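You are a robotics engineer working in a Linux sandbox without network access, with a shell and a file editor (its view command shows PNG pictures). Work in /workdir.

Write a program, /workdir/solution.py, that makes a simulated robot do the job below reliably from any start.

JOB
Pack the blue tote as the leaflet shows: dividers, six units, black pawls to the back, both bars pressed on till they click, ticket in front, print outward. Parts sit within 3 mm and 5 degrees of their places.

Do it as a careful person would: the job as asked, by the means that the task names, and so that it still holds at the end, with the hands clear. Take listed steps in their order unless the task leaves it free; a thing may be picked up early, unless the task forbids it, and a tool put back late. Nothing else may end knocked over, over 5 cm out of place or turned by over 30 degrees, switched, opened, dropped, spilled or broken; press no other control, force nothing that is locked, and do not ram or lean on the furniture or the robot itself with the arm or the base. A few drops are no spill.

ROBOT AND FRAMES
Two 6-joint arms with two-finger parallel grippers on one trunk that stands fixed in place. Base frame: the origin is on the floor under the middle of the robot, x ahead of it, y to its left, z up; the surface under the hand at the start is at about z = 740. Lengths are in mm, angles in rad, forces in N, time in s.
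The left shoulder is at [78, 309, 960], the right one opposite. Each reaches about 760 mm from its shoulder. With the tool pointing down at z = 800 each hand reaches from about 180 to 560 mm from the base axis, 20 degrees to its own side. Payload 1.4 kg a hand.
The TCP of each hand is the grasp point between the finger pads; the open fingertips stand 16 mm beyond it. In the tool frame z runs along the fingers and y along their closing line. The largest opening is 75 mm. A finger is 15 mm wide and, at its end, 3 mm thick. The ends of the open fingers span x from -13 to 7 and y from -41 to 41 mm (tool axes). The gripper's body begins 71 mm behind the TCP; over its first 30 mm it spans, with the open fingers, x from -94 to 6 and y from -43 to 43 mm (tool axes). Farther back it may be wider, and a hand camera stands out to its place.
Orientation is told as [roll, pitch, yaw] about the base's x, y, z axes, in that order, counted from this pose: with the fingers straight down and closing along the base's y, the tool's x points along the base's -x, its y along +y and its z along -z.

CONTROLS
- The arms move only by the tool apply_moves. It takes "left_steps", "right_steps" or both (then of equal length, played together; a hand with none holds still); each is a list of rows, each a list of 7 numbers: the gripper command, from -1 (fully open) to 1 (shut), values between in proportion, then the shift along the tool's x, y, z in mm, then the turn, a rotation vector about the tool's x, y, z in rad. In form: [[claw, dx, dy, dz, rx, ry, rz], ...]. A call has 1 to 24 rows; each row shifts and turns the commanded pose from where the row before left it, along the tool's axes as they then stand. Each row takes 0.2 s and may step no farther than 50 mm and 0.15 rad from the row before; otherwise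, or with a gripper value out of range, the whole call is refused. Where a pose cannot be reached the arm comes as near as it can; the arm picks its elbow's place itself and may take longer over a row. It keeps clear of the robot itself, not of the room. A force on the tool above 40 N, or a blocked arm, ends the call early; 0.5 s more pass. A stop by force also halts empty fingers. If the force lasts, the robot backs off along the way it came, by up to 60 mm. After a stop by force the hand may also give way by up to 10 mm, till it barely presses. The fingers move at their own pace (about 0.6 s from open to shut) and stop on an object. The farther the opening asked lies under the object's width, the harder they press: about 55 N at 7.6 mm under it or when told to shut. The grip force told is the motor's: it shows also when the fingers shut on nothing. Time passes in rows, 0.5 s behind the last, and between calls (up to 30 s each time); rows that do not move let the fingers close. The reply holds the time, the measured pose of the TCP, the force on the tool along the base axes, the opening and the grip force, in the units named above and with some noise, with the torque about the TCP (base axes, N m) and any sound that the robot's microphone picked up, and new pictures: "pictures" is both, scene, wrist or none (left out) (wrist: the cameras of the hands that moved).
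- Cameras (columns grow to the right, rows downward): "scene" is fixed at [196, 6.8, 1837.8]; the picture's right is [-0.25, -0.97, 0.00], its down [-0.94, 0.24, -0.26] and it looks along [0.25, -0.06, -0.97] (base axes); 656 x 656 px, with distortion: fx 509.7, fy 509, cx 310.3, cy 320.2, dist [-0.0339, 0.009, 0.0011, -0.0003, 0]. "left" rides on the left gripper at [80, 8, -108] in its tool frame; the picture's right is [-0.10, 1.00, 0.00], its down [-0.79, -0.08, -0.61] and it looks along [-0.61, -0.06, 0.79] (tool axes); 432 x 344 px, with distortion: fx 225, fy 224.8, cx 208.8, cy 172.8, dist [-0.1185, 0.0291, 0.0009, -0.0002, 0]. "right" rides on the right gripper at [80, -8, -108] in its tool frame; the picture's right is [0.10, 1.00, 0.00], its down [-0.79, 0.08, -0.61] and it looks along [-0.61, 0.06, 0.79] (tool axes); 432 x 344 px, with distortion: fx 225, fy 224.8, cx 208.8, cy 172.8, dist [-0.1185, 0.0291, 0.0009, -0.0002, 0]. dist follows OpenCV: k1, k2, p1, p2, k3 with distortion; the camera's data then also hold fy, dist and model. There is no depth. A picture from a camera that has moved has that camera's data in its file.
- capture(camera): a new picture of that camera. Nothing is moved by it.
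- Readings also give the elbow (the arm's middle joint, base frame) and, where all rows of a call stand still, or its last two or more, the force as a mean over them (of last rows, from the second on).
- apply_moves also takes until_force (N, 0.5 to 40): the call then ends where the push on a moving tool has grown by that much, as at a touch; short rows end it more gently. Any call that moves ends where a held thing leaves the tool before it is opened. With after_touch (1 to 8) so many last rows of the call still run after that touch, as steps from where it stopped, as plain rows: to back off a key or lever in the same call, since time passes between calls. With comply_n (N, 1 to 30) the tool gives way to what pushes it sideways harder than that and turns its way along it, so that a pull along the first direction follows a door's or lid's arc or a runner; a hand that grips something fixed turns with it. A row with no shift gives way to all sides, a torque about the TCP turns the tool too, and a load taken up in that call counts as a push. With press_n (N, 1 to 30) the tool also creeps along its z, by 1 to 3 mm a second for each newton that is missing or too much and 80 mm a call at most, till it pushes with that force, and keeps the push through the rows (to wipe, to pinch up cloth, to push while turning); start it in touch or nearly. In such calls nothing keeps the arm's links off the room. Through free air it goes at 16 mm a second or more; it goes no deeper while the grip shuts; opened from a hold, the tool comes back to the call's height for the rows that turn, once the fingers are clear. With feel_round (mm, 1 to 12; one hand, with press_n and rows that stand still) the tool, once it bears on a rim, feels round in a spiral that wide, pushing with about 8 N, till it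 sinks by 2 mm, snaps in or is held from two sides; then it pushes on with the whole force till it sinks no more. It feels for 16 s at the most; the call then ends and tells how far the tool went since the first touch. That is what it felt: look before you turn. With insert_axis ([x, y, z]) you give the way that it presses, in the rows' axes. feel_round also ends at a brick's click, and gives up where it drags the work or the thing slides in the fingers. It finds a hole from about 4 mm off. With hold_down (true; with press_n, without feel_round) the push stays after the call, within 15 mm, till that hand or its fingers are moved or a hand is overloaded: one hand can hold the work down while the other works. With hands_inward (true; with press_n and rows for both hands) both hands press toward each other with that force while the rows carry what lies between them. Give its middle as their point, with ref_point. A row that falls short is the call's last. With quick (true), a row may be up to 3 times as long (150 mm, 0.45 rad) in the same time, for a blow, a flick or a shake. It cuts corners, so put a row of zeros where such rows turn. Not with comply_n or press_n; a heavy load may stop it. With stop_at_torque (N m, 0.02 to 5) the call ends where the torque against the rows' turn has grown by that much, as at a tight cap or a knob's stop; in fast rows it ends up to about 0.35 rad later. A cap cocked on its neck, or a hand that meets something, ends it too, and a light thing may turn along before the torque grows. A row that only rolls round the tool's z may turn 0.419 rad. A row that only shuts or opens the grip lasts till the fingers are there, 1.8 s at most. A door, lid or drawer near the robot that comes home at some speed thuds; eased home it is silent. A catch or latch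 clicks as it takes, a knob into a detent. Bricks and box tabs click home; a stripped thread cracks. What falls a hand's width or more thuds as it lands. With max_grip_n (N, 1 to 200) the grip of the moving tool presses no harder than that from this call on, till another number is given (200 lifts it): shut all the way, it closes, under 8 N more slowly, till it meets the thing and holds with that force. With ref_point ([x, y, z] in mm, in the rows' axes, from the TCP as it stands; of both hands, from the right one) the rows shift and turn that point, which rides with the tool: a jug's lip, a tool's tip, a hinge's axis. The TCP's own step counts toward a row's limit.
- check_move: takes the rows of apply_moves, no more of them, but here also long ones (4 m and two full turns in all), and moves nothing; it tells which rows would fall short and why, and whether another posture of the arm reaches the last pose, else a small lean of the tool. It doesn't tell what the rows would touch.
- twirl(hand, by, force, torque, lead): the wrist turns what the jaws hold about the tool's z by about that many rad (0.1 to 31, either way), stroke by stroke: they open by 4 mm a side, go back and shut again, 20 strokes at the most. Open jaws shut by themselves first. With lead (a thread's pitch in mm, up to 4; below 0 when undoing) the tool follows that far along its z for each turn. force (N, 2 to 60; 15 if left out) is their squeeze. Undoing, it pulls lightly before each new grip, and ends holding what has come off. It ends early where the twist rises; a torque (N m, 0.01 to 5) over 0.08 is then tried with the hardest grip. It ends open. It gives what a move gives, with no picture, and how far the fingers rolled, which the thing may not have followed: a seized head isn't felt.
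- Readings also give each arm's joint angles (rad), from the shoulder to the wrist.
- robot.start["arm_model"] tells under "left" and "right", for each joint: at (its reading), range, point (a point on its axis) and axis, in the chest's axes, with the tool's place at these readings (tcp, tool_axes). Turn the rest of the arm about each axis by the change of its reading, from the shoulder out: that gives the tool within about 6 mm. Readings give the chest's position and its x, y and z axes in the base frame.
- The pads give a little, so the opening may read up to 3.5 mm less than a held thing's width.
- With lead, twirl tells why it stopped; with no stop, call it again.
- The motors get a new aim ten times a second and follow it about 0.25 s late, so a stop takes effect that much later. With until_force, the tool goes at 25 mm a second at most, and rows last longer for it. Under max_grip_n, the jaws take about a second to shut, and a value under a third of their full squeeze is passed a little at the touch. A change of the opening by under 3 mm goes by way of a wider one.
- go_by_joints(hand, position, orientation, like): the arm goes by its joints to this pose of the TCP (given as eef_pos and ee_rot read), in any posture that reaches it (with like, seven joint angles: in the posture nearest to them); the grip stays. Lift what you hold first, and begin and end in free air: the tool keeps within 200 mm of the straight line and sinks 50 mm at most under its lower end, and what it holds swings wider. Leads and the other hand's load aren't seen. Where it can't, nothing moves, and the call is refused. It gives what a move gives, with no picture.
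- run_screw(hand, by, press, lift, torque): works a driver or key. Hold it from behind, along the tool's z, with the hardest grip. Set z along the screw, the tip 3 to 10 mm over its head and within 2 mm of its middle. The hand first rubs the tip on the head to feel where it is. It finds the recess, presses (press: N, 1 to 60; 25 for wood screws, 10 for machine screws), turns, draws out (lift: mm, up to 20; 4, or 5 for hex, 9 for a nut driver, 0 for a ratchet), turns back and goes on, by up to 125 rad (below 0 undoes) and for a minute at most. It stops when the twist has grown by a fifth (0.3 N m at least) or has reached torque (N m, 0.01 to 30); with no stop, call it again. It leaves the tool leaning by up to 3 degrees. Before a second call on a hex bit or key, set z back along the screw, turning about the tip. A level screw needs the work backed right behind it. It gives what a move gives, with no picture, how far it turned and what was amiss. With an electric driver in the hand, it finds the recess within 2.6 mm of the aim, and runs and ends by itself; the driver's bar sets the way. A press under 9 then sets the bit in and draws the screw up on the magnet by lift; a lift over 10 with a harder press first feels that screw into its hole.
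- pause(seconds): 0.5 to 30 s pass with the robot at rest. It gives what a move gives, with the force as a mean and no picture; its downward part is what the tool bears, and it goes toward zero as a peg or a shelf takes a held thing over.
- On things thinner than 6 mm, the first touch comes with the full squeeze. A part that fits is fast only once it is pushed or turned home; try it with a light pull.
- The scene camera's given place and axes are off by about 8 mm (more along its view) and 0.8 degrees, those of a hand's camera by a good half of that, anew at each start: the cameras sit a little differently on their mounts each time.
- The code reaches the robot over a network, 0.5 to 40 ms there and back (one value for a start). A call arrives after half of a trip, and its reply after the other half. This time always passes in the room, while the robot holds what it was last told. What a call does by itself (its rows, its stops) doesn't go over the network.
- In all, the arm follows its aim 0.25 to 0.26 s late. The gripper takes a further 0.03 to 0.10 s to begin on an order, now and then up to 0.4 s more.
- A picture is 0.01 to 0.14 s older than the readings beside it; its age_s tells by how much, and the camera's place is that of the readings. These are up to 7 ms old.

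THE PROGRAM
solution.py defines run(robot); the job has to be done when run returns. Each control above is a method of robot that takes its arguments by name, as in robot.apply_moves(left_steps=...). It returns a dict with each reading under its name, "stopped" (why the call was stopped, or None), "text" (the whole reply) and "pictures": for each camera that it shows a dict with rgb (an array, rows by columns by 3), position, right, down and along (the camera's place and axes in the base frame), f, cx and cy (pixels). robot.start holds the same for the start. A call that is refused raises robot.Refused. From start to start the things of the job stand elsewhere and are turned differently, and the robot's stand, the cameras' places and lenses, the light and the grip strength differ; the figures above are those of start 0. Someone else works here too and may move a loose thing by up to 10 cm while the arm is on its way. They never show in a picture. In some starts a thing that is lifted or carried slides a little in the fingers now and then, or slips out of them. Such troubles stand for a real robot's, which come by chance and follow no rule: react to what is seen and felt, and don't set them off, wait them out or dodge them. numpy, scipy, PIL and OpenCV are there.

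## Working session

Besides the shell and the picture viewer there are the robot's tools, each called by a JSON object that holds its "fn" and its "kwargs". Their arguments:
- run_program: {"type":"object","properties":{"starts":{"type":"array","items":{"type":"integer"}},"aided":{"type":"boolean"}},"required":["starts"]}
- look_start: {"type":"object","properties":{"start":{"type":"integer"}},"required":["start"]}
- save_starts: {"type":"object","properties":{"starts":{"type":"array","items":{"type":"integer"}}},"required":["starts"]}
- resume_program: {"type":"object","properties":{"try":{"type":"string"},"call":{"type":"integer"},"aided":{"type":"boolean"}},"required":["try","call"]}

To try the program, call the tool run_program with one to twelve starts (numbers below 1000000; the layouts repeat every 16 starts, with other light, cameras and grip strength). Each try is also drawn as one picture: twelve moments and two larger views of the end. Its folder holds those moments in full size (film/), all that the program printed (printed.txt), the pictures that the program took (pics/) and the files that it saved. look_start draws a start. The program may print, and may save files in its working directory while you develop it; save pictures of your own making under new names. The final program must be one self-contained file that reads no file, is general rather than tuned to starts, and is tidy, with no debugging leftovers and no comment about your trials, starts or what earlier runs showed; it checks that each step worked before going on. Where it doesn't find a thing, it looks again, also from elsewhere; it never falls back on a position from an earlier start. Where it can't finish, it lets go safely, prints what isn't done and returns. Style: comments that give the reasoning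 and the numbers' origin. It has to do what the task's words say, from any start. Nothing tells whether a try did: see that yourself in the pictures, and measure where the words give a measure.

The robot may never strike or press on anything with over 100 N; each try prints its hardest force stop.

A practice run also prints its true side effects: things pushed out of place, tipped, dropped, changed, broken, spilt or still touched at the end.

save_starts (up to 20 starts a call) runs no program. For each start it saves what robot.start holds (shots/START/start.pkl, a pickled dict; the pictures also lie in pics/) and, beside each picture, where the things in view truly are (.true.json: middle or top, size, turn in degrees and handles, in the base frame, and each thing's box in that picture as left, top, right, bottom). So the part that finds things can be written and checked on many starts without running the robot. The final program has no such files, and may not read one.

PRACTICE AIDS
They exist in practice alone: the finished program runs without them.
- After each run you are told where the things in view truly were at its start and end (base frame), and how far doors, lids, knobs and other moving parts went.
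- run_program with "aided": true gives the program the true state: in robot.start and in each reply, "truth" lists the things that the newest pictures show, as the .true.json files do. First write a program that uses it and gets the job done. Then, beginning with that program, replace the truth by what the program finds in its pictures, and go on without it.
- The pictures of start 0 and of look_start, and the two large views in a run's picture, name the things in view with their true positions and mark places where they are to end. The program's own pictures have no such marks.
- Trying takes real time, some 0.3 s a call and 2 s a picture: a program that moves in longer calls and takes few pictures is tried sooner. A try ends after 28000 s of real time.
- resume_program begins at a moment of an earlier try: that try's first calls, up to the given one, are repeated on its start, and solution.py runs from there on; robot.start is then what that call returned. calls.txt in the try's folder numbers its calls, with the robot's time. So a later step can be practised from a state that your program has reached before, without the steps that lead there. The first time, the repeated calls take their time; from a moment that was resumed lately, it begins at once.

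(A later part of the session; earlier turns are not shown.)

```bash
cd /workdir; cat src/d_arm.py src/e_bench.py
```

```text
# ----------------------------------------------------------------------------
# The arms: where they truly are, and how to bring them to a pose
# ----------------------------------------------------------------------------

# Friction: a joint moves once its command is this far (rad) from the middle of a band. Fitted
# to commands and readings in free air: the arm's weight (per N m) widens the band and moves it.
FRICTION = np.array([8.9, 13.0, 18.3, 22.5, 19.3, 14.8]) * 1e-3
FRICTION_BY_WEIGHT = np.array([0, 1.9, 0, 0, 0, 0]) * 1e-3
MIDDLE_BY_WEIGHT = np.array([0, -0.5, -0.55, -0.6, 0, 0]) * 1e-3
STIFFNESS = np.array([80, 80, 80, 10, 10, 10.0])  # N m per rad
LEAST_STEP = np.array([0.7, 1.5, 6.0, 1.5, 1.5, 1.5]) * 1e-3  # smaller ones come out by chance
RELUCTANCE = np.array([30, 0, 150, 30, 30, 15.0])  # mm per rad: the elbow is the coarsest to trim
# How links depart from their motors, fitted to hand-camera poses: bend per N m of
# weight, and backlash (the link trails the motor's last motion).
BEND = np.array([0.0, 0.8, 2.5, 1.3, 10.0, 0.0]) * 1e-3
BACKLASH = np.array([2.9, 1.3, 0.0, 1.2, 2.5, 2.5]) * 1e-3
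OFFSET_SIGMA = np.array([10, 10, 10, 60, 35, 45]) * 1e-3  # the task: mostly 2 to 6 degrees
SLOP_SIGMA = np.array([1.0, 0.8, 0.8, 1.5, 1.5, 3.0]) * 1e-3  # what the fit leaves
STAND_PITCH = -0.013
OPEN = 75.0


class Trouble(Exception):
    """A step did not work."""


def tool_reading(reply, name):
    return pose(reply[name + "_eef_pos"],
                Rotation.from_euler("xyz", reply[name + "_ee_rot"]).as_matrix() @ DOWN)


class HandPart:
    """A finger (sign 1 or -1: its side along the tool's y) or the palm (sign 0)."""

    def __init__(self, arm, sign):
        self.arm, self.sign, self.name = arm, sign, f"{arm.name} hand {sign}"
        self.shape = finger_shape(sign, sign == arm.side) if sign else palm_shape(arm.side)

    def locate(self):
        tool, motion = self.arm.locate()
        return tool @ pose((0, self.sign * self.arm.opening / 2, 0)), motion

    @property
    def frame(self):
        return self.locate()[0]


class Arm:
    def __init__(self, rig, name):
        self.rig, self.belief, self.name, self.side = rig, rig.belief, name, SIDE[name]
        start = rig.robot.start
        self.offsets = self.belief.add(OFFSET_SIGMA)
        self.stand_error = self.belief.add([2.5, 3.5, 2.5, 0.002, 0.004, 0.002])
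        # The task has the fingertips off by only some millimetres, so the shoulder's
        # place makes up for most of what the wrist's offset does on its 230 mm lever.
        self.belief.tie(self.stand_error, self.offsets.start + 3, [230, 0, -45, 0, 0, 0])
        self.bend = self.belief.add(0.3 * BEND + 3e-4)
        self.backlash = self.belief.add(np.array([1, 0.5, 0.3, 1, 1, 3]) * 1e-3)
        self.slop = self.belief.add(SLOP_SIGMA)
        self.mount_error = self.belief.add([4, 3, 5, 0.008, 0.008, 0.008])
        self.command = tool_reading(start, name)
        self.mount = inv(self.command) @ camera_pose(start["pictures"][name])
        self.joints = inverse(self.side, self.command)
        self.play = np.zeros(6)  # -1 to 1: the side of its backlash that each motor is on
        self.opening, self.asked_opening = start[name + "_gripper_width"], OPEN
        self.band_error = np.zeros((2, 6))  # of its middle and its half width, as learnt so far
        self.force, self.held, self.adrift = np.zeros(3), None, False
        self.parts = [HandPart(self, sign) for sign in (1, -1, 0)]

    def advance(self, joints):
        step = joints - self.joints
        self.play = np.clip(self.play + step / 0.003, -1, 1)
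        # The unexplained error is new after a joint has gone some 0.15 rad.
        self.belief.fade(self.slop, np.exp(-abs(step) / 0.15), SLOP_SIGMA)
        self.joints = joints

    def read(self, reply):
        reading = tool_reading(reply, self.name)
        self.advance(inverse(self.side, reading))
        self.opening = reply[self.name + "_gripper_width"]
        self.force = np.array(reply[self.name + "_ft_force"])

    def true_joints(self, joints, play):
        mean = self.belief.mean
        weight = gravity_torques(*forward(self.side, joints))
        return (joints + mean[self.offsets] + mean[self.slop] + (BEND + mean[self.bend]) * weight
                - (BACKLASH + mean[self.backlash]) * play), weight

    def stand(self):
        nominal = pose(shoulder(self.side), rot((0, STAND_PITCH, 0)))
        stand, motion = self.belief.frame(np.eye(4), None, nominal, self.stand_error)
        return stand @ pose(-shoulder(self.side)), motion

    def locate(self, joints=None, play=None):
        """The tool's true pose, and its motion by the unknowns."""
        joints = self.joints if joints is None else joints
        play = self.play if play is None else play
        angles, weight = self.true_joints(joints, play)
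        tool, points, directions = forward(self.side, angles)
        base, motion = self.stand()
        directions = directions @ base[:3, :3].T
        twists = np.c_[np.cross(place(base, points), directions), directions].T
        motion[:, self.offsets] = motion[:, self.slop] = twists
        motion[:, self.bend] = twists * weight
        motion[:, self.backlash] = -twists * play
        return base @ tool, motion

    @property
    def tool(self):
        return self.locate()[0]

    def locate_camera(self):
        return self.belief.frame(*self.locate(), self.mount, self.mount_error)

    def view(self, picture):
        """A picture tells the camera's read pose more finely than a reply tells the tool's."""
        self.advance(inverse(self.side, camera_pose(picture) @ inv(self.mount)))
        return View(picture, self.locate_camera)

    def joints_for(self, tool, play=0.0):
        """The readings at which the tool truly has this pose."""
        angles = inverse(self.side, inv(self.stand()[0]) @ tool)
        joints = angles - self.belief.mean[self.offsets]
        return joints + angles - self.true_joints(joints, play)[0]

    def margin(self, tools):
        return joint_margin(inverse(self.side, inv(self.stand()[0]) @ tools) - self.belief.mean[self.offsets])

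    def outline(self, opening, signs=(1, -1, 0)):
        """Points on the hand's parts, in the tool's frame."""
        return np.concatenate([part.shape.outline + (0, part.sign * opening / 2, 0)
                               for part in self.parts if part.sign in signs])

    def balls(self, joints):
        """Centres and radii of balls that cover the arm: its links first, then the hand."""
        tool, points, _ = forward(self.side, joints + self.belief.mean[self.offsets])
        tool, points = self.stand()[0] @ tool, place(self.stand()[0], points)
        links = [np.linspace(points[k], points[k + 1], n) for k, n in ((1, 6), (2, 6), (3, 2))]
        hand = place(tool, [(-44, 0, -125), (-65, 0, -80), (-10, 0, -85), (-20, 0, -35), (0, 0, 0),
                            (45, 0, -122), (86, 0, -118)])
        return np.concatenate(links + [hand]), np.r_[[45] * 6, [42] * 6, 40, 40, 45, 65, 65, 60, 42, 25, 30]

    def rows_to(self, joints):
        """Rows that take the command to these joint angles, each within a row's limits."""
        goal = forward(self.side, joints)[0]
        turn = rotvec(self.command[:3, :3].T @ goal[:3, :3])
        shift = goal[:3, 3] - self.command[:3, 3]
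        count = int(max(np.linalg.norm(shift) / 49, np.linalg.norm(turn) / 0.148)) + 1
        rows = [[self.claw, *((self.command[:3, :3] @ rot(turn * k / count)).T @ shift / count).tolist(),
                 *(turn / count).tolist()] for k in range(count)]
        self.command = goal
        return rows

    def send(self, commands):
        """Play joint commands."""
        rows = [row for joints in commands for row in self.rows_to(joints)]
        for first in range(0, len(rows), 24):
            self.play_rows(rows[first:first + 24])

    def play_rows(self, rows):
        reply = self.rig.call("apply_moves", **{self.name + "_steps": rows})
        if reply["stopped"] or "commanded pose is now" in reply["text"] or "out of reach" in reply["text"]:
            self.command, self.adrift = tool_reading(reply, self.name), True
            if self.held and "left the tool" in reply["text"]:
                self.held.lose()
            raise Trouble(f"the {self.name} arm did not get there: {reply['stopped']}")
        if self.held:
            self.check_grip()

    def check_grip(self):
        """The pads give, so the opening reads up to 3.5 mm under the width; on a sheet, 2."""
        part = self.held
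        if not -(4 if part.width > 6 else 2.3) < self.opening - part.width < 2:
            part.lose()
            raise Trouble(f"the {part.name} is not between the fingers")

    def rehome(self):
        """Rows only tell changes, so the sum kept here drifts from the robot's command by a
        millimetre or two in a job, and by more at a stop. A move by joints to where the arm
        already stands sets the command anew. Only in free air."""
        command = forward(self.side, self.band(self.joints)[0])[0]
        angles = Rotation.from_matrix(command[:3, :3] @ DOWN).as_euler("xyz")
        with contextlib.suppress(self.rig.robot.Refused):
            self.rig.call("go_by_joints", hand=self.name, position=command[:3, 3].tolist(),
                          orientation=angles.tolist(), like=np.insert(self.joints, 2, 0.0).tolist())
            self.command, self.adrift = command, False

    def band(self, joints):
        """The middle of the commands that leave the joints at rest there, and the half width."""
        weight = gravity_torques(*forward(self.side, joints))
        return self.band_error + [joints + MIDDLE_BY_WEIGHT * weight, FRICTION + FRICTION_BY_WEIGHT * abs(weight)]

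    def follow(self, path, trust=np.inf):
        """Lead each moving joint by its friction; then return the command to the middle of
        the friction band, so that the arm does not creep. A miss of up to trust (mm) is put
        down to friction, a larger one to something in the way."""
        self.band_error[0] *= np.exp(-abs(path[-1] - self.joints).max() / 3)
        commands, heading = [], np.zeros(6)
        for joints in path:
            moving = abs(joints - self.joints) > LEAST_STEP
            heading = np.where(moving, np.sign(joints - self.joints), heading)
            middle, friction = self.band(joints)
            commands.append(middle + friction * heading)
            self.advance(np.where(moving, joints, self.joints))
        self.send(commands + 2 * commands[-1:] + [middle])
        if np.linalg.norm((forward(self.side, path[-1])[0] - forward(self.side, self.joints)[0])[:3, 3]) < trust:
            self.learn(path[-1] - self.joints, heading)

    def learn(self, miss, heading):
        """What is missed in free air tells where the friction band lies in this posture. A
        miss that hardly moves the tool (under 70 mm per rad: a nearly straight elbow) is
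        not chased, for the robot takes poses and not joint angles."""
        tool, motion = self.locate()
        twists = motion[:, self.offsets].T
        slopes = np.c_[twists[:, :3] + np.cross(twists[:, 3:], tool[:3, 3]), 150 * twists[:, 3:]]
        felt = slopes @ slopes.T
        miss = np.linalg.solve(felt + 70**2 * np.eye(6), felt @ miss) * abs(heading)
        miss *= 0.02 / max(abs(miss).max(), 0.02)
        limits = np.array([FRICTION + 0.01, 0.4 * FRICTION])
        self.band_error = np.clip(self.band_error + [0.3 * miss, 0.05 * miss * heading], -limits, limits)

    def hovering(self, goal, height):
        """The pose from which the shoulder's lift alone comes down to goal by height."""
        joints = self.joints_for(goal)
        joints[1] -= height / np.linalg.norm((goal[:3, 3] - shoulder(self.side))[:2])
        return self.locate(joints, np.zeros(6))[0]

    def landing(self, goal, keys):
        """Where the shoulder's lift alone brings the key points (tool frame) level with
        goal: the joints there, what the points and the tool's turn then miss, and how
        the joints change that."""
        joints, play = self.joints.copy(), np.where(np.arange(6) == 1, 1.0, self.play)
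        for _ in range(3):
            tool, motion = self.locate(joints, play)
            twists, points = motion[:, self.offsets].T, place(tool, keys)
            slopes = twists[:, None, :3] + np.cross(twists[:, None, 3:], points)
            miss = place(goal, keys) - points
            joints[1] += miss[:, 2].mean() / slopes[1, :, 2].mean()
        # Uneven height counts less than a miss sideways, a turn like a miss at 40 mm.
        miss = np.r_[(miss * (1, 1, 0.25)).ravel(), 40 * rotvec(goal[:3, :3] @ tool[:3, :3].T)]
        return joints, miss, np.c_[(slopes * (1, 1, 0.25)).reshape(6, -1), 40 * twists[:, 3:]].T

    def aim(self, goal, keys, tolerance):
        """Trim the hovering arm for a landing. Joints that stand still keep their angles
        exactly, so this is far finer than a straight move of all joints."""
        hover = (self.landing(goal, keys)[0] - self.joints)[1]
        for _ in range(7):
            joints, miss, slopes = self.landing(goal, keys)
            if abs(miss[:-3]).max() < tolerance:
                return True
            used = np.ones(6, bool)
            for _ in range(2):  # the second time without the steps that are too small to make
                step = np.linalg.lstsq(np.r_[slopes * used, np.diag(RELUCTANCE)], np.r_[miss, np.zeros(6)], None)[0]
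                used &= (abs(step) > LEAST_STEP) | (np.arange(6) == 1)
            sunk = joints[1] + step[1] - hover - self.joints[1]
            step[1] = sunk if abs(sunk) > 0.005 else 0.0  # the shoulder keeps the height, to 3 mm
            if not step[used].any():
                break
            self.follow([self.joints + step * used])
        return False

    def land(self, goal, keys, beyond):
        """Come down by the shoulder alone, and lean on what is met as if to go beyond (mm)."""
        joints = self.landing(shifted(goal, -beyond * UP), keys)[0]
        count = int(abs(joints[1] - self.joints[1]) / 0.006) + 1
        self.follow(np.linspace(self.joints, joints, count + 1)[1:], trust=0)

    def push(self, point, force):
        """Bear down on point with this force (N). Each joint is led by the twist of its own
        spring: a command that merely lies deeper would bend the soft wrist and push sideways."""
        twists = self.locate()[1][:, self.offsets].T
        torques = -1e-3 * force * (twists[:, :3] + np.cross(twists[:, 3:], point))[:, 2]
        middle, friction = self.band(self.joints)
        lead = torques / STIFFNESS + np.clip(torques / STIFFNESS, -friction, friction)
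        self.send([middle + share * lead for share in (0.5, 0.8, 1, 1, 1)])

    def relax(self):
        """Stop pushing."""
        self.send(self.band(self.joints)[:1])

    def line_path(self, goal, step=20.0, start=None):
        """Straight in the room, to a true pose."""
        start = self.tool if start is None else start
        turn, shift = rotvec(start[:3, :3].T @ goal[:3, :3]), goal[:3, 3] - start[:3, 3]
        count = int(max(np.linalg.norm(shift), 300 * np.linalg.norm(turn)) / step) + 2
        shares = np.sin(0.5 * np.pi * np.arange(1, count + 1) / count)
        poses = [pose(start[:3, 3] + s * shift, start[:3, :3] @ rot(s * turn)) for s in shares]
        path, play, last = [], self.play, self.joints_for(start, self.play)
        for tool in poses:
            play = np.clip(play + (self.joints_for(tool, play) - last) / 0.003, -1, 1)
            last = self.joints_for(tool, play)
            path.append(last)
        return path

    def tool_for(self, frame):
        """The tool's pose that brings what it holds to frame."""
        return frame @ inv(self.held.frame) @ self.tool

    def move(self, goal, step=20.0, trust=np.inf):
        self.follow(self.line_path(goal, step), trust)

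    def set_opening(self, opening):
        self.asked_opening = opening
        self.play_rows([[self.claw, 0, 0, 0, 0, 0, 0]])

    @property
    def claw(self):
        return float(np.clip(1 - 2 * self.asked_opening / OPEN, -1, 1))


def joint_path(corners, step):
    """Straight legs in joint space, each with a gentle start and end."""
    legs = []
    for start, goal in zip(corners, corners[1:]):
        count = int(abs(goal - start).max() / step * 1.4) + 2
        shares = 0.5 - 0.5 * np.cos(np.pi * np.arange(1, count + 1) / count)
        legs.append(start + shares[:, None] * (goal - start))
    return np.concatenate(legs)


class Rig:
    """The robot with its cameras, and the belief about it and about the things."""

    def __init__(self, robot):
        self.robot, self.belief = robot, Belief()
        self.arms = {name: Arm(self, name) for name in SIDE}
        self.heard = ""

    def call(self, control, **arguments):
        reply = getattr(self.robot, control)(**arguments)
        for arm in self.arms.values():
            arm.read(reply)
        self.heard += reply["text"]
        return reply


# ----------------------------------------------------------------------------
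# The bench: what stands where, looking at it, and moving clear of it
# ----------------------------------------------------------------------------

TUCKED = np.array([0.0, 0.0, 1.75, 1.25, np.pi / 2, 0.0])  # hand high, near the shoulder
PARK_SWING = -0.9  # rad outward: the arm then hides nothing from the scene camera


class Bench(Rig):
    def __init__(self, robot):
        super().__init__(robot)
        self.left, self.right = self.arms["left"], self.arms["right"]
        self.scene_error = self.belief.add([5, 5, 10, 0.011, 0.011, 0.011])
        self.things = []
        self.shares, self.fit = {}, None  # of the last look: the edges found of each thing

    def add(self, kind, *arguments):
        self.things.append(kind(self.belief, *arguments))
        return self.things[-1]

    def located(self, but=()):
        return [thing for thing in self.things if thing.nominal is not None and thing not in but]

    def other(self, arm):
        return self.right if arm is self.left else self.left

    def picture(self, arm=None):
        """A new view from this arm's camera, or from the scene camera."""
        name = arm.name if arm else "scene"
        picture = self.robot.capture(camera=name)["pictures"][name]
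        if arm:
            return arm.view(picture)
        return View(picture, lambda: self.belief.frame(np.eye(4), None, camera_pose(picture), self.scene_error))

    def bodies(self, but=(), hands=None):
        parts = [part for arm in self.arms.values() for part in arm.parts if part not in but and not hands]
        return [(thing.shape, thing.frame) for thing in self.located(but) + parts] + (hands or [])

    def freeze(self, view, anchor):
        """Tie a view to a thing that it shows, so that it still serves after the arms have moved."""
        offset, view.hands = inv(anchor.frame) @ view.locate()[0], self.bodies(self.things)
        view.locate = lambda: (anchor.frame @ offset, anchor.locate()[1])
        return view

    def see(self, views, needed, helpers=(), accept=0.55):
        """Fit things to some views; true if all that are needed were found. The helpers pin
        the camera down, and are left out where they do not fit."""
        things, self.shares = [*needed, *helpers], {}
        while things:
            self.fit = observe(self.belief, views, things, lambda view: self.bodies(things, view.hands), accept)
            shares = self.fit.shares
            self.shares.update(shares)
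            poor = [thing for thing, share in shares.items() if share < accept]
            if not poor:
                return bool(shares) and all(thing in shares for thing in needed)
            if all(thing in needed for thing in poor):
                break
            things = [thing for thing in things if thing in needed or thing not in poor]
        return False

    def gap(self, points, but=(), far=40.0):
        """The least distance of these points from the table and the things, up to far."""
        least = min(far, points[:, 2].min() - TABLE_Z)
        for thing in self.located(but):
            if not isinstance(thing.carrier, Arm):
                local = place(inv(thing.frame), points)
                local = local[((local > thing.shape.low - least) & (local < thing.shape.high + least)).all(1)]
                if len(local):
                    least = min(least, thing.shape.distance(local).min())
        return least

    def arm_gap(self, arm, joints, other_joints=None):
        """The distance between the two arms."""
        other = self.other(arm)
        mine, radii = arm.balls(joints)
        theirs, other_radii = other.balls(other.joints if other_joints is None else other_joints)
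        return (np.linalg.norm(mine[:, None] - theirs, axis=-1) - radii[:, None] - other_radii).min()

    def clearance(self, arm, joints):
        """The least distance of the arm, and of what it holds, from everything else."""
        tool = arm.locate(joints)[0]
        points = place(tool, arm.outline(max(arm.opening, arm.asked_opening)))
        if arm.held:
            load = place(tool @ inv(arm.tool) @ arm.held.frame, arm.held.shape.outline)
            centres, radii = self.other(arm).balls(self.other(arm).joints)
            if (np.linalg.norm(load[::10, None] - centres, axis=-1) < radii + 10).any():
                return 0.0
            points = np.r_[points, load]
        links = arm.balls(joints)[0][6:14]
        return min(self.gap(points), self.gap(links, far=80.0) - 40, self.arm_gap(arm, joints))

    def route(self, arm, goal):
        """Corners in joint space of a clear way to goal: straight, or with the ends drawn in."""
        start = arm.joints
        needed = min(18.0, self.clearance(arm, start) - 2, self.clearance(arm, goal) - 2)
        draws = sorted(itertools.product((0, 0.15, 0.35, 0.65, 1), repeat=2), key=sum)
        for shares in draws:
            tucked = [np.r_[end[0], end[1:4] + share * (TUCKED - end)[1:4], end[4:]]
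                      for end, share in zip((start, goal), shares) if share]
            corners = [start, *tucked, goal]
            if all(self.clearance(arm, joints) >= needed for joints in joint_path(corners, 0.07)):
                return corners
        return None

    def go(self, arm, goal):
        """Travel to these joint angles; the other arm makes room if it must."""
        corners = self.route(arm, goal) if self.arm_gap(arm, goal) > 15 else None
        if not corners and self.park(self.other(arm)):
            corners = self.route(arm, goal)
        if not corners:
            raise Trouble(f"the {arm.name} arm has no clear way")
        if arm.adrift:
            arm.rehome()
        if abs(goal - arm.joints).max() > 0.02:
            arm.follow(joint_path(corners, 0.1))
            arm.rehome()

    def travel(self, arm, tool):
        self.go(arm, arm.joints_for(tool))

    def park(self, arm):
        """True if the arm had to move."""
        goal = np.r_[PARK_SWING, TUCKED[1:]]
        corners = abs(arm.joints - goal).max() > 0.1 and self.route(arm, goal)
        if corners:
            arm.follow(joint_path(corners, 0.1))
        return bool(corners)

    def vantage(self, arm, target, yaw, distance, lean=0.0):
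        """A clear tool pose, near this yaw and lean, that shows target just short of the
        fingertips (24 degrees off the tool's z; the tips are at 31)."""
        aim = arm.mount[:3, 3] + distance * np.array([-np.sin(24 * DEG), 0, np.cos(24 * DEG)])
        changes = itertools.product(np.arange(-90, 91, 15) * DEG, np.arange(-20, 61, 10) * DEG)
        for turn, more in sorted(changes, key=lambda change: np.hypot(change[0], 1.5 * change[1])):
            axes = hand_axes(yaw + turn, lean + more)
            tool = pose(target - axes @ aim, axes)
            if arm.margin(tool) > 0.02 and self.gap(place(tool, arm.outline(OPEN))) > 22:
                return tool
        return None

    def view_from(self, arm, target, yaw, distance, lean=0.0):
        tool = self.vantage(arm, target, yaw, distance, lean)
        if tool is None:
            return None
        self.travel(arm, tool)
        return self.picture(arm)
```

```bash
cd /workdir; cat src/e_parts.py src/f_find.py
```

```text
# ----------------------------------------------------------------------------
# The parts, and the ways to grip them
# ----------------------------------------------------------------------------

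LEANS = np.arange(-30, 61, 5) * DEG
TIP = np.array([0.0, 0.0, 16.5])  # the middle of the fingertips' ends, 13 mm wide


def grip_at(x, y, lowest, yaw, lean):
    """A tool pose with the fingertips' ends at x, y, their lower corner at this height."""
    axes = hand_axes(yaw, lean)
    return pose((x, y, lowest + 6.5 * abs(np.sin(lean))) - axes @ TIP, axes)


class Part(Thing):
    """grips are tool poses in the part's frame. Each has its cost, the width that the fingers
    close on, and the opening that they come down with."""

    just_found = False  # by a search, which sees more than the look before a grip

    def set_grips(self, rows):
        self.grips, self.costs, self.widths, self.openings = (np.array(column) for column in zip(*rows))
        self.use_grip(0)

    def use_grip(self, index):
        self.grip, self.width, self.opening = self.grips[index], self.widths[index], self.openings[index]
        return self.grip

    def distrust_grip(self):
        """Make the last grip dearer, and those within some 20 mm and 20 degrees of it."""
        unlike = np.linalg.norm((self.grips - self.grip) * (2, 2, 2, 0.05), axis=(1, 2))
        self.costs += 3 * np.exp(-unlike**2)

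    def lose(self):
        """Its pose is unknown from now on; last_seen is where to start looking."""
        self.last_seen = self.frame
        if isinstance(self.carrier, Arm):
            self.carrier.held = None
        self.carrier = self.nominal = None

    def keys(self, arm):
        """The points that have to hit their places, in the frame of the tool that holds it."""
        return place(inv(arm.tool) @ self.frame, self.tips)

    def take(self, arm):
        """From now on it rides in this hand, squared up and centred by the fingers."""
        self.taken_from = self.frame
        held = inv(arm.tool) @ self.frame
        if self.round:
            turn = np.cross(held[:3, 2], held[:3, 2] * (1, 0, 1))
        else:
            turn = np.cross(held[:3, 1], (0, np.sign(held[1, 1]), 0))
        held = pose(TIP, rot(turn)) @ pose(-TIP) @ held
        held[1, 3] = 0.0
        self.put(arm.tool @ held, [0.7, 0.25, 0.7, 0.006, 0.008, 0.006], arm)
        arm.held = self

    @property
    def round(self):
        """Gripped on a tube, which can roll between the pads; flat sides cannot."""
        return self.width == 2 * TUBE_RADIUS


class Strip(Part):
    """A divider, bar or ticket: pinched across, with the fingertips at one of these depths
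    below its top. A shallow grip lets the hand lean farther, and so reach farther."""

    def __init__(self, belief, name, shape, depths):
        super().__init__(belief, name, shape)
        end, half, top = shape.high
        self.tips = np.array([(s * min(end, SOCKET_X), 0, shape.low[2]) for s in (1, -1)])
        rows = []
        for x, yaw, lean, depth in itertools.product(np.arange(-110, 111, 10.0), (0, np.pi), LEANS, depths):
            middle = x - depth * np.tan(lean) * np.cos(yaw) / 2  # of what the pads cover
            if abs(middle) < end - 18:
                cost = (middle / 55) ** 2 + (lean / 0.6) ** 2 + 1.5 * (1 - depth / depths[0])
                rows.append((grip_at(x, 0, top - depth, yaw, lean), cost, 2 * half, 2 * half + 12))
        self.set_grips(rows)


class Unit(Part):
    """Gripped by its tube from any side; low on it, unless the pawl's cup is in the way. Where
    the tube is out of reach, the square end is gripped across, just over the screws' ears."""

    def __init__(self, belief):
        super().__init__(belief, "unit", unit_shape())
        self.tips = np.c_[ring(0, 0, 25, 3), np.zeros(3)]
        rows = []
        for lowest, yaw, lean in itertools.product((33.0, 39.5), np.arange(0, 360, 10) * DEG, LEANS):
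            beyond = 9 * np.sin(lean) - 2  # so that the tube's axis crosses the pads
            rows.append((grip_at(beyond * np.cos(yaw), beyond * np.sin(yaw), lowest, yaw, lean),
                         (lowest - 33) / 13 + (lean / 0.6) ** 2, 2 * TUBE_RADIUS, 2 * TUBE_RADIUS + 16))
        for x, lean in itertools.product(np.arange(-34, -21, 2.0), np.arange(45, 63, 1.25) * DEG):
            rows.append((grip_at(x, 0, 22.0, 0, lean), 12 - (x + 22) / 4 + (lean / 0.6) ** 2, 2 * UNIT_RADIUS, OPEN))
        self.set_grips(rows)


# ----------------------------------------------------------------------------
# Finding the things
# ----------------------------------------------------------------------------

BENCH_MIDDLE = np.array([500.0, 0.0])  # of what both arms reach
RACK_VIEWS = [(-30, 0, 0), (10, 80, 10), (10, 35, 10)]


def standing(shift, turn):
    """Sigmas of a thing that stands on something level."""
    return np.array([shift, shift, 0.3, 0.002, 0.002, turn])


class Survey(Bench):
    def __init__(self, robot):
        super().__init__(robot)
        self.tote, self.rack = self.add(Thing, "tote", tote_shape()), self.add(Thing, "rack", rack_shape())
        self.surroundings = self.add(Thing, "surroundings", surroundings_shape())
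        self.long = self.add(Strip, "long divider", divider_shape(LONG), (22, 16, 11))
        self.shorts = [self.add(Strip, "short divider", divider_shape(SHORT), (22, 16, 11)) for _ in range(2)]
        self.units = [self.add(Unit) for _ in range(6)]
        self.bars = [self.add(Strip, "bar", bar_shape(), (9.5,)) for _ in range(2)]
        self.ticket = self.add(Strip, "ticket", ticket_shape(), (20,))
        self.tote_lost = False

    def survey(self):
        for name, arm in self.arms.items():
            self.see([arm.view(self.robot.start["pictures"][name])], arm.parts)
        overview = self.find_tote()
        self.expect_rack()
        self.see([overview], [self.tote], self.bars)  # the yellow bars give the rack roughly
        self.calibrate(self.left)
        self.find_units()
        self.park(self.left)
        self.calibrate(self.right)
        self.find_rack_parts()

    def looks(self, centre):
        """Views of the bench round centre, from ever other places. The scene camera's comes
        first, unless it stands so low that the things hide each other."""
        if self.robot.start["pictures"]["scene"]["along"][2] < -0.7:
            for arm in sorted(self.arms.values(), key=lambda arm: -arm.side * arm.tool[1, 3]):
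                self.park(arm)
            yield self.picture()
        for x, y, yaw in ((0, 0, 0), (110, 0, 20), (-110, 0, -20), (0, 200, 0), (0, -200, 0), (0, 0, 60)):
            target = np.r_[centre[:2] + (x, y), TABLE_Z + 20]
            arm = self.left if target[1] > -50 else self.right
            view = self.view_from(arm, target, yaw * arm.side * DEG, 360, 5 * DEG)
            if view:
                if self.tote.nominal is not None:
                    self.see([view], [], [self.tote])
                yield view

    def find_tote(self):
        for view in self.looks(BENCH_MIDDLE):
            for likeness, frame in sweep(view, self.tote.shape, TABLE_Z, BENCH_MIDDLE, 280,
                                         np.arange(-24, 25, 6) * DEG, [])[:2]:
                before, nominal = self.belief.copy(), self.tote.nominal
                self.tote.put(frame, standing(25, 0.05))
                if likeness > 0.25 and self.see([view], [self.tote]):
                    return view
                self.belief.restore(before)
                self.tote.nominal = nominal
        raise Trouble("the tote was not found")

    def expect_rack(self):
        """Rack and leaflet belong to the packing station, as the tote's place does."""
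        station = flat(*self.tote.frame[:2, 3], TABLE_Z)
        self.surroundings.put(station, np.zeros(6))
        self.rack.put(shifted(station, (*RACK_FROM_TOTE, 0)), standing(15, 0.02))
        on_rack = [(self.long, 0, LONG_ROW, RACK_TOP, 0), (self.ticket, *TICKET_CLIP, RACK_TOP, np.pi / 2)]
        on_rack += [(bar, 0, row, RACK_TOP, 0) for bar, row in zip(self.bars, BAR_ROWS)]
        for thing, *at in on_rack:
            thing.put(self.rack.frame @ flat(*at), standing(3, 0.015), self.rack)

    def calibrate(self, arm):
        """Views of the tote in unlike postures tell how the arm departs from its readings."""
        good = 0
        for yaw, lean, distance in ((0, 10, 290), (-55, 15, 260), (45, 15, 260), (0, 35, 260),
                                    (-30, 0, 300), (20, 25, 300), (-80, 20, 260)):
            target = place(self.tote.frame, (-20, 30 * arm.side, 40))
            view = self.view_from(arm, target, yaw * arm.side * DEG, distance, lean * DEG)
            if view and self.see([view], [self.tote], accept=0.65):
                self.see([view], arm.parts)
                good += 1
            if good == 4:
                return
        if good < 2:
            raise Trouble(f"the {arm.name} hand's camera does not find the tote")

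    def find_rack_parts(self):
        """A view along the dividers tells their rows, those from the side how far along they
        stand. A short one may stand anywhere between the long one and the rack's edge."""
        views = []
        for x, yaw, lean in RACK_VIEWS:
            view = self.view_from(self.right, place(self.rack.frame, (x, 45, 50)), yaw * DEG, 250, lean * DEG)
            if view:
                self.rack.unsettle(standing(2, 0.004))
                self.see([view], [], [self.rack, self.tote, self.long, self.ticket, *self.bars])
                views.append(self.freeze(view, self.rack))
        places = [self.rack.frame @ flat(SHORT_X - 8, y, RACK_TOP) for y in np.arange(16, 100, 7)]
        for short in self.shorts + self.shorts[:1]:  # the first once more, as the second hides it
            short.last_seen = places[len(places) // 2]
            self.choose(views, short, places, [12, 4, 0.3, 0.004, 0.002, 0.035], self.rack)

    def choose(self, views, thing, frames, sigmas, carrier=None):
        """Of several guesses, keep the one that ends best on the views' edges, but not on those
        of another thing."""
        before, ends = self.belief.copy(), []
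        for frame in frames:
            thing.put(frame, sigmas, carrier)
            if all(self.stands_alone(thing) and self.see(views, [thing], accept=0.5) for _ in range(2)):
                ends.append((self.fit.rating, thing.nominal, self.belief.copy()))
            self.belief.restore(before)
        _, thing.nominal, state = max(ends, key=lambda end: end[0], default=(0, None, before))
        self.belief.restore(state)
        return bool(ends)

    def stands_alone(self, thing):
        return self.gap(place(thing.frame, [(0, 0, thing.shape.high[2] - 2)]), [thing]) > 6

    def find_units(self, centre=None):
        """Give each unit that is not located one of the likely places."""
        lost = [unit for unit in self.units if unit.nominal is None]
        shape = self.units[0].shape
        centre = place(self.tote.frame, (50, 290, 0)) if centre is None else centre
        for view in self.looks(centre):
            for likeness, frame in sweep(view, shape, TABLE_Z, centre, 280, np.arange(8) * 45 * DEG, []):
                if lost and likeness > 0.45 and self.gap(place(frame, [(0, 0, 45)])) > 30:
                    for likeness, frame in sweep(view, shape, TABLE_Z, frame[:3, 3], 14, np.arange(24) * 15 * DEG, [])[:1]:
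                        lost[0].put(frame, standing(4, 0.12))
                        if likeness > 0.62:
                            self.see([view], lost[:1])
                            lost.pop(0).unsettle(standing(2, 0.03))
                        else:
                            lost[0].nominal = None
            if not lost:
                return
        raise Trouble("a unit was not found")

    def find_lost(self):
        if self.tote_lost:
            self.find_tote()
        for part in self.things:
            if part.nominal is None:
                self.search(part)
                part.just_found = True

    def close_views(self, target):
        """Views of a place from two or three sides."""
        arm, views = self.left if target[1] > self.tote.frame[1, 3] - 50 else self.right, []
        for yaw in (10, -65, 50):
            view = self.view_from(arm, target, yaw * arm.side * DEG, 270, 5 * DEG)
            if view:
                self.see([view], [], [self.tote, self.rack])
                views.append(self.freeze(view, self.tote))
        return views

    def search(self, part):
        middle = place(part.last_seen, (part.shape.low + part.shape.high) / 2)
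        if self.choose(self.close_views(middle), part, [part.last_seen], [5, 5, 1, 0.02, 0.02, 0.05]):
            return
        if part in self.units:
            return self.find_units(part.last_seen[:3, 3])
        raise Trouble(f"the {part.name} was not found")
```

```bash
cd /workdir; cat src/g_hands.py src/h_job.py
```

```text
# ----------------------------------------------------------------------------
# Picking parts up and setting them down
# ----------------------------------------------------------------------------

RISE = 78.0  # mm: lifts a part from the tote's floor, or from the rack, clear of everything


def raised(frame, height):
    return shifted(frame, height * UP)


class Relief:
    """A height map with 1 mm cells round a place: it tests many grips at once, each with
    its way down from above."""

    HALF = 300

    def __init__(self, centre, bodies):
        self.corner = centre[:2] - self.HALF
        self.heights = np.full((2 * self.HALF,) * 2, TABLE_Z, np.float32)
        solids = [place(frame, corners) for shape, frame in bodies for corners in shape.corners]
        for points in sorted(solids, key=lambda points: points[:, 2].max()):
            outline = cv2.convexHull(np.rint(points[:, :2] - self.corner).astype(np.int32))
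            cv2.fillConvexPoly(self.heights, outline, points[:, 2].max())

    def clears(self, tools, points, beside, above):
        """For each tool pose, whether its points keep these distances (mm)."""
        disc = cv2.getStructuringElement(cv2.MORPH_ELLIPSE, (2 * beside + 1,) * 2)
        placed = points @ tools[:, :3, :3].transpose(0, 2, 1) + tools[:, None, :3, 3]
        x, y = np.clip(placed[..., :2] - self.corner + 0.5, 0, 2 * self.HALF - 1).astype(int).T
        return (placed[..., 2].T > cv2.dilate(self.heights, disc)[y, x] + above).all(0)


class Hands(Survey):
    def rate(self, arm, part, frame):
        """Each grip's cost with the part at frame: low where the joints have room, infinite
        out of reach or where the hand does not fit. The fingers are better known than the
        camera, so they may pass closer."""
        tools = frame @ part.grips
        margin = np.minimum(arm.margin(tools), arm.margin(pose(RISE * UP) @ tools))
        good = margin > 0.02
        if good.any():
            others = [(thing.shape, thing.frame) for thing in self.located([part])]
            relief = Relief(frame[:3, 3], others + [(part.shape, frame)])
            for opening in set(part.openings):
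                some = good & (part.openings == opening)
                good[some] = relief.clears(tools[some], arm.outline(opening, (1, -1)), 3, 2)
            good[good] = relief.clears(tools[good], arm.outline(0, (0,)), 8, 8)
        return np.where(good, (part.costs + 0.2 / (abs(margin) + 0.05)) / 2, np.inf)

    def confirm(self, arm, part, shift):
        """Look whether a part that stands free is still where it was, give or take shift (mm).
        A divider is seen edge on from here, and shows only some of its edges."""
        part.unsettle(standing(shift, shift / 100))
        self.tote.unsettle(standing(0.5, 0.002))
        view = self.picture(arm)
        return self.see([view], [part], [self.tote, self.rack], 0.5) or (
            part.width < 6 and self.see([view], [part], accept=0.4))

    def pick(self, arm, part, index):
        grip = part.use_grip(index)
        arm.set_opening(OPEN)
        self.travel(arm, raised(part.frame @ grip, RISE))
        seen = self.confirm(arm, part, 2.5) or part.just_found
        part.just_found = False
        if seen:
            arm.set_opening(part.opening)
            arm.move(raised(part.frame @ grip, 34))
            seen = self.confirm(arm, part, 0.7) or self.shares.get(part, 1) > 0.25
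        if not seen:
            part.lose()
            raise Trouble(f"the {part.name} is not where it was")
        arm.move(arm.hovering(part.frame @ grip, 5), 8)
        arm.aim(part.frame @ grip, TIP[None], 1.2)
        arm.land(part.frame @ grip, TIP[None], 0)
        arm.set_opening(0)
        part.take(arm)
        arm.check_grip()
        arm.move(raised(arm.tool, RISE), 12)

    def watch(self, arm, tools, target, yaw):
        """Have the other hand's camera look at target from the side, clear of these tool poses."""
        watcher, postures = self.other(arm), [arm.joints_for(tool) for tool in tools]
        for distance in (230, 260, 300, 340, 380, 420):
            vantage = self.vantage(watcher, target, yaw, distance, 30 * DEG)
            if vantage is not None and all(
                    self.arm_gap(watcher, watcher.joints_for(vantage), joints) > 38 for joints in postures):
                self.travel(watcher, vantage)
                return [watcher, arm]
        return [arm]

    def track(self, thing, views, sigmas, factors, accept=0.6):
        """Find a thing anew that may have moved by sigmas, or else by some factors of that.
        True if one of the views shows it, None if it is hidden from all."""
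        for factor in factors:
            before, shares = self.belief.copy(), []
            thing.unsettle(factor * sigmas)
            for view in views:
                self.see([view], [thing], accept=accept)
                shares += self.shares.values()
            if not shares or max(shares) >= accept:
                return True if shares else None
            self.belief.restore(before)
        return False

    def check_tote(self, views):
        """The tote is light: a part that jams can drag it along. If it is missed again just after
        a search has found it, that is put down to the view."""
        missed = self.track(self.tote, views, standing(0.7, 0.003), (1, 6, 30), 0.55) is False
        self.tote_lost = missed and not self.tote_lost
        if self.tote_lost:
            raise Trouble("the tote is not where it was")

    def look_at_load(self, arm, cameras, slide):
        """The load may have slid by so many mm in the fingers, and turned by as many degrees.
        Where it does not show, but the opening tells of it, it is taken to sit as before."""
        part, views = arm.held, [self.picture(camera) for camera in cameras]
        self.check_tote(views)
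        sigmas = slide * np.array([1, 0.03, 1, 0.03 * DEG, DEG, DEG if part.round else 0.03 * DEG])
        found = self.track(part, views, sigmas, (1, 3))
        if found is False and part.width < 6:
            raise Trouble(f"the {part.name} is not seen in the hand")
        return found

    def target(self, arm, goal, height=0.0):
        """The tool's pose that has its load this high over goal, which is in the tote's frame."""
        return arm.tool_for(raised(self.tote.frame @ goal, height))

    def misfit(self, part, goal):
        """How far each of the part's tips is from its place, along the tote's axes."""
        return place(inv(self.tote.frame) @ part.frame, part.tips) - place(goal, part.tips)

    def arrive(self, arm, goal, height, cameras):
        """Carry the load to this height over goal, and see how it sits in the hand there.
        Gives the cameras to go on with."""
        self.travel(arm, self.target(arm, goal, height))
        if not self.look_at_load(arm, cameras, 3.0) and cameras == [arm]:
            tools = [raised(arm.tool, rise) for rise in (-height, -height / 2, 0)]
            cameras = self.watch(arm, tools, arm.held.frame[:3, 3], 70 * DEG * arm.side)
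            self.look_at_load(arm, cameras, 3.0)
        return cameras

    def approach(self, arm, goal, hover, beyond, cameras):
        """Land the load at goal from a hover so many mm over it."""
        part = arm.held
        height = max(25, TOTE_RIM + 20 - place(goal, part.tips)[0, 2])
        cameras = self.arrive(arm, goal, height, cameras)
        if height > hover + 20 and not self.lower(arm, goal, hover + 15, 20, 1.6):
            self.back_out(arm, goal, height)
        for _ in range(3):  # a nearly straight elbow wanders by chance, and spoils some landings
            arm.move(arm.hovering(self.target(arm, goal), hover), 10)
            self.look_at_load(arm, cameras, 1.0)
            arm.aim(self.target(arm, goal), part.keys(arm), 0.6)
            arm.land(self.target(arm, goal), part.keys(arm), beyond)
            if np.linalg.norm(self.misfit(part, goal)[:, :2], axis=1).max() < 1.7:
                return

    def lower(self, arm, goal, end, stroke, slack):
        """Bring the load down to end (mm over goal) in strokes, each begun within slack of the
        line; false if it is stopped. The arm is so soft that a stroke against a stop leans on
        it with only 0.4 N per mm. Friction alone can swallow a short stroke, so a longer one
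        has to confirm the stop."""
        stopped = False
        while True:
            misfit = self.misfit(arm.held, goal)
            if abs(misfit[:, :2]).max() > slack:
                arm.move(self.target(arm, goal, misfit[:, 2].mean()), trust=3.5)
            height = self.misfit(arm.held, goal)[:, 2].mean() - stroke - 3 * stopped
            height = end if height < end + stroke / 5 else height
            arm.move(self.target(arm, goal, height), max(4, stroke / 3), trust=3.5)
            short = self.misfit(arm.held, goal)[:, 2].mean() > height + 2.7 + 0.3 * stroke + 1.5 * stopped
            if (short and (stopped or stroke > 10)) or height == end:
                return not short
            stopped = short

    def back_out(self, arm, goal, height):
        """Give up this try, and draw the load straight up till it is that high over goal."""
        arm.move(raised(arm.tool, height - self.misfit(arm.held, goal)[:, 2].min()), 8, trust=0)
        raise Trouble(f"the {arm.held.name} does not go in")

    def release(self, arm, frame, sigmas, carrier):
        """Let go of the load, which is then expected at frame, and rise clear of it."""
        part, arm.held = arm.held, None
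        part.put(frame, sigmas, carrier)
        arm.set_opening(part.opening)
        arm.move(raised(arm.tool, 55), 12)
        arm.set_opening(OPEN)

    def press(self, point, forces):
        """Press on a point (tote's frame) with shut fingertips, harder step by step; true if
        something snapped. The hand that can stand most upright does it, as a leaning wrist
        gives way."""
        options = []
        for arm, yaw, lean in itertools.product(self.arms.values(), (-25, 0, 25), LEANS[LEANS >= 0]):
            tool = grip_at(*place(self.tote.frame, point), yaw * DEG, lean)
            margin = arm.margin(np.array([tool, raised(tool, 40)])).min()
            if margin > 0.05:
                options.append((lean + 0.06 / margin + abs(yaw) / 500, arm, inv(self.tote.frame) @ tool))
        _, arm, tool = min(options, key=lambda option: option[0])
        arm.set_opening(0)
        self.travel(arm, raised(self.tote.frame @ tool, 40))
        self.check_tote([self.picture(arm)])
        arm.move(arm.hovering(self.tote.frame @ tool, 7), 12)
        arm.aim(self.tote.frame @ tool, TIP[None], 1.2)
        arm.land(self.tote.frame @ tool, TIP[None], 3)
        for force in forces:
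            if not self.snapped():
                arm.push(place(arm.tool, TIP), force)
        arm.relax()
        arm.move(raised(arm.tool, 40), trust=0)
        arm.set_opening(OPEN)
        self.tote.unsettle(standing(2, 0.01))
        return self.snapped()

    def snapped(self):
        return "snap" in self.heard or "click" in self.heard


# ----------------------------------------------------------------------------
# The job
# ----------------------------------------------------------------------------

HALF_TURN = flat(0, 0, 0, np.pi)

# A strip's places in the tote's frame, as the leaflet shows them, and the way there: the
# height at which it is about to meet its guides, the hover over that, how far it then goes
# in short strokes, and the side from which the other hand watches.
Seat = collections.namedtuple("Seat", "places entry hover gentle watch_yaw")


def either_way(frame):
    return [frame, frame @ HALF_TURN]


# A divider's corners are cut off over 14 mm, and wedge in the tote if pushed beside the slots.
LONG_SEAT = Seat(either_way(flat(0, 0, FLOOR, np.pi / 2)), SLOT_TOP + 2, 10, 26, 40 * DEG)
SHORT_SEATS = [Seat(either_way(flat(0, y, FLOOR)), SLOT_TOP + 2, 10, 26, 75 * DEG) for y in (SLOT_Y, -SLOT_Y)]
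BAR_SEATS = [Seat(either_way(flat(0, y, TOTE_RIM)), TOTE_RIM + PIN_LENGTH - 1, 7, 0, 80 * DEG)
             for y in (SOCKET_Y, -SOCKET_Y)]
TICKET_SEAT = Seat([flat(-107.7, 0, 14, np.pi / 2)], POCKET_TOP, 0, 0, 20 * DEG)
# The pocket leaves the ticket 1 mm of play, less than the arm can hit. So one corner is dipped
# into its open middle, laid against the tote's wall and slid into the pocket's side; these then
# guide the other corner in. Each row has the first corner's place (the aims lie 3 to 4 mm
# inside the walls), then the ticket's tilt, and its slew, which decides what touches first.
TICKET_WAY = [(-113, 23, 78, 15, 0), (-112.5, 23, 46, 15, 1), (-103.5, 23, 46, 15, 1), (-104, 40, 46, 15, 1),
              (-104.5, 41, 45, 0, -1), (-105, 39, 38, 0, 0)]
SEATED = 3.8  # mm over its place: the cameras see a seated strip 1 to 2 mm high
# Cells that are hard to reach come first, while the others can still serve as stopovers.
CELLS = [flat(52.5 * x, 88.9 * y, FLOOR) for x, y in ((1, -1), (-1, -1), (1, 0), (1, 1), (-1, 0), (-1, 1))]
TUBE_IN_CELL = pose((3.8, 0, 0))  # a unit sits in the middle of its cell, its tube a little behind
# Where an insertion has failed, the next aims lie round the first (mm along and across).
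AIM_OFFSETS = [(0, 0), (0, 0), (1.2, 0), (-1.2, 0), (0, 1.2), (0, -1.2)]
TRIES = 8


class Job(Hands):
    def __init__(self, robot):
        super().__init__(robot)
        self.packed = {}  # part: its place in the tote's frame
        self.spots = []  # places on the table where units have stood
        self.leg_ends = []  # where the unit in the hand is to be set down, try by try
        self.steps = [("long divider", self.insert, [self.long], LONG_SEAT)]  # those still to do
        self.steps += [("short divider", self.insert, self.shorts, seat) for seat in SHORT_SEATS]
        self.steps += [("unit", self.put_unit, cell @ TUBE_IN_CELL) for cell in CELLS]
        self.steps += [("check of the units", self.inspect_units)]
        for seat in BAR_SEATS:
            self.steps += [("bar", self.insert, self.bars, seat), ("click of a bar", self.latch_bar, seat.places[0])]
        self.steps += [("ticket", self.insert, [self.ticket], TICKET_SEAT)]

    def holder(self, part):
        return part.carrier if isinstance(part.carrier, Arm) else None

    def persist(self, step, *arguments):
        """Repeat a step until it says that it is done."""
        trouble = Trouble("a part does not stay in its place")
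        for attempt in range(TRIES):
            try:
                if step(attempt, *arguments):
                    return
            except Trouble as error:
                trouble = error
                self.recover(error)
        raise trouble

    def recover(self, error):
        for arm in self.arms.values():
            if self.clearance(arm, arm.joints) < 12:
                if not arm.held and arm.asked_opening == 0:
                    arm.set_opening(arm.opening + 12)
                arm.move(raised(arm.tool, 50), 10, trust=0)
        self.find_lost()

    def fetch(self, parts, places):
        """Take up whichever of these parts goes best to one of the places; give that place."""
        frames = [self.tote.frame @ goal for goal in places]
        for part in parts:
            arm = self.holder(part)
            if arm:
                return arm, max(places, key=lambda goal: arm.margin(self.target(arm, goal)))
        options = []
        for arm, part in itertools.product(self.arms.values(), parts):
            here = self.rate(arm, part, part.frame)
            for goal, frame in zip(places, frames):
                costs = here + self.rate(arm, part, frame) if np.isfinite(here).any() else here
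                options.append((costs.min(), arm, part, costs.argmin(), goal))
        cost, arm, part, grip, goal = min(options, key=lambda option: option[0])
        if cost == np.inf:
            raise Trouble(f"no grip takes the {part.name} to its place")
        self.pick(arm, part, grip)
        return arm, goal

    def enter_straight(self, attempt, arm, goal, seat, cameras):
        entry = seat.entry - goal[2, 3]
        aim = goal @ pose((*AIM_OFFSETS[attempt % len(AIM_OFFSETS)], 0))
        self.approach(arm, raised(aim, entry), seat.hover, 1, cameras)
        if not seat.gentle or self.lower(arm, aim, entry - seat.gentle, 5, 0.8):
            self.lower(arm, aim, -5, 14, 1.4)

    def enter_by_corner(self, attempt, arm, goal, cameras):
        ways = [[pose((x, side * y, z), rot(np.multiply((-side * tilt, -1, -side * slew), DEG)) @ goal[:3, :3])
                 @ pose((-side * TICKET_SIZE / 2, 0, 0)) for x, y, z, tilt, slew in TICKET_WAY] for side in (1, -1)]
        room = [arm.margin(np.array([self.target(arm, frame) for frame in way])).min() for way in ways]
        way = ways[(np.argmax(room) + (attempt // 2) * (min(room) > 0.02)) % 2]
        cameras = self.arrive(arm, way[0], 0, cameras)
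        arm.move(self.target(arm, way[1]), 10, trust=3.5)
        self.look_at_load(arm, cameras, 1.0)
        tools = [self.target(arm, frame) for frame in way[1:]]
        arm.follow([joints for start, end in zip(tools, tools[1:]) for joints in arm.line_path(end, 3, start)], trust=0)
        if self.misfit(arm.held, goal)[:, 2].max() < POCKET_TOP - 6 - goal[2, 3]:
            self.lower(arm, goal, -5, 14, 1.4)

    def insert(self, attempt, parts, seat):
        """Thread one of these parts into its guides and let go; true if it then sits there."""
        arm, goal = self.fetch([part for part in parts if part not in self.packed], seat.places)
        part, entry = arm.held, seat.entry - goal[2, 3]
        tools = [self.target(arm, goal, height) for height in (0, entry, max(entry + 25, 55))]
        cameras = self.watch(arm, tools, place(self.tote.frame @ goal, (0, 0, entry)),
                             (seat.watch_yaw + (0, -15, 10)[attempt % 3] * DEG) * arm.side)
        self.heard = ""
        if part is self.ticket:
            self.enter_by_corner(attempt, arm, goal, cameras)
        else:
            self.enter_straight(attempt, arm, goal, seat, cameras)
        self.look_at_load(arm, cameras, 1.5)
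        if self.misfit(part, goal)[:, 2].max() >= SEATED:
            self.back_out(arm, goal, entry + 25)
        self.release(arm, self.tote.frame @ goal, np.zeros(6), self.tote)
        views = [self.picture(camera) for camera in cameras]
        self.check_tote(views)
        if not self.track(part, views, np.array([0.8, 0.8, 2, 0.02, 0.02, 0.005]), (1,), 0.55):
            part.lose()
            self.find_lost()
        return self.accept(part, goal, abs(self.misfit(part, goal)).max() < SEATED)

    def accept(self, part, goal, sits):
        if sits:
            self.packed[part] = goal
            part.put(part.frame, standing(0.5, 0.003), self.tote)
        return sits

    def latch_bar(self, attempt, goal):
        """Both pins snap together, at some 15 N; pressing on one end does nothing."""
        return self.snapped() or self.press(place(goal, (0, 0, BAR_HEIGHT)), (8, 12, 16, 20, 24))

    def stopovers(self, unit):
        """Free places to turn a unit at, or to leave it for the other hand."""
        frames = [self.tote.frame @ cell @ turn @ TUBE_IN_CELL for cell in CELLS for turn in (np.eye(4), HALF_TURN)]
        frames += [flat(*spot, TABLE_Z, yaw) for spot in self.spots for yaw in np.arange(8) * 45 * DEG]
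        outline = unit.shape.outline[unit.shape.outline[:, 2] < UNIT_BODY + 1][::4]
        return [frame for frame in frames if self.gap(place(frame, outline), [unit], 8) > 3.5]

    def next_leg(self, unit, goal, stopovers):
        """The first leg of the cheapest way to goal: its cost in all, arm, grip and end.
        A leg costs as much as an awkward grip."""
        frames, arms = [goal, unit.frame, *stopovers], list(self.arms.values())
        rates = np.array([[self.rate(arm, unit, frame) for frame in frames] for arm in arms])
        legs = np.array([(rates + rates[:, [k]]).min((0, 2)) for k in range(len(frames))]) + 2.5
        remaining = np.r_[0, np.full(len(frames) - 1, np.inf)]
        for _ in range(2):
            remaining = np.minimum(remaining, (legs + remaining).min(1))
        end = (legs[1] + remaining).argmin()
        side, grip = np.unravel_index((rates[:, 1] + rates[:, end]).argmin(), rates[:, 1].shape)
        return legs[1, end] + remaining[end], arms[side], grip, frames[end]

    def put_unit(self, attempt, goal):
        """One leg on a unit's way to goal; true once it stands there."""
        loose = [unit for unit in self.units if unit not in self.packed]
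        unit = next((unit for unit in loose if self.holder(unit)), None)
        if unit:  # its last landing failed: once more, then back to where it came from
            self.leg_ends = self.leg_ends[1:] or self.leg_ends
        else:
            frame = self.tote.frame @ goal
            inside = [unit for unit in loose if np.linalg.norm((unit.frame - frame)[:2, 3]) < 30]
            plans = [(*self.next_leg(unit, frame, []), unit) for unit in inside or loose]
            if min(plan[0] for plan in plans) > 6.5:
                nearest = sorted(inside or loose, key=lambda unit: np.linalg.norm(unit.frame[:2, 3] - (300, frame[1, 3])))
                plans += [(*self.next_leg(unit, frame, self.stopovers(unit)), unit) for unit in nearest[:1]]
            cost, arm, grip, end, unit = min(plans, key=lambda plan: plan[0])
            if cost == np.inf:
                raise Trouble("no grip takes a unit to its cell")
            self.leg_ends = [inv(self.tote.frame) @ frame for frame in (end, end, unit.frame)]
            self.pick(arm, unit, grip)
        arm, end = self.holder(unit), self.leg_ends[0]
        self.approach(arm, end, 5, 3.5, [arm])
        if self.misfit(unit, end)[:, 2].max() > 7:
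            unit.distrust_grip()
            self.back_out(arm, end, RISE)
        in_tote = abs(end[1, 3]) < TOTE_Y
        self.release(arm, self.tote.frame @ end, standing(1.5, 0.03), self.tote if in_tote else None)
        if not self.see([self.picture(arm)], [unit], [self.tote]):
            unit.lose()
            self.find_lost()
        return self.accept(unit, goal, self.unit_sits(unit, goal))

    def unit_sits(self, unit, goal, share=0.67):
        """Whether it is within this share of the 3 mm and 5 degrees that the task allows; the
        rest is left for the camera's error."""
        error = inv(self.tote.frame @ goal) @ unit.frame
        return max(np.linalg.norm(error[:2, 3]) / 3, np.linalg.norm(rotvec(error[:3, :3])) / (5 * DEG)) < share

    def inspect_units(self, attempt):
        """The hands have worked close beside them, so look at all once more before the bars go on."""
        views = self.close_views(place(self.tote.frame, (0, 0, UNIT_BODY)))
        for unit in self.units:
            goal = self.packed[unit]
            if self.track(unit, views, standing(1, 0.02), (1, 5), 0.5) and not self.unit_sits(unit, goal, 0.9):
                del self.packed[unit]
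                self.persist(self.put_unit, goal)
        return True

    def pack(self):
        self.survey()
        self.find_lost()
        self.spots = [unit.frame[:2, 3] for unit in self.units]
        while self.steps:
            self.persist(*self.steps[0][1:])
            self.steps.pop(0)

    def let_go(self):
        """Stand what the hands still hold where it came from, and get clear of everything."""
        for arm in self.arms.values():
            with contextlib.suppress(Trouble):
                if arm.held:
                    goal = inv(self.tote.frame) @ arm.held.taken_from
                    self.travel(arm, self.target(arm, goal, RISE))
                    self.lower(arm, goal, -2, 10, 1.4)
            with contextlib.suppress(Trouble):
                if arm.held:
                    self.release(arm, arm.held.frame, np.zeros(6), None)
                self.park(arm)


def run(robot):
    job = Job(robot)
    try:
        job.pack()
    except (Trouble, robot.Refused) as trouble:
        counts = collections.Counter(step[0] for step in job.steps)
        print(f"Not finished: {trouble}. Not done: {', '.join(f'{n} x {name}' for name, n in counts.items())}.")
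    finally:
        job.let_go()
```

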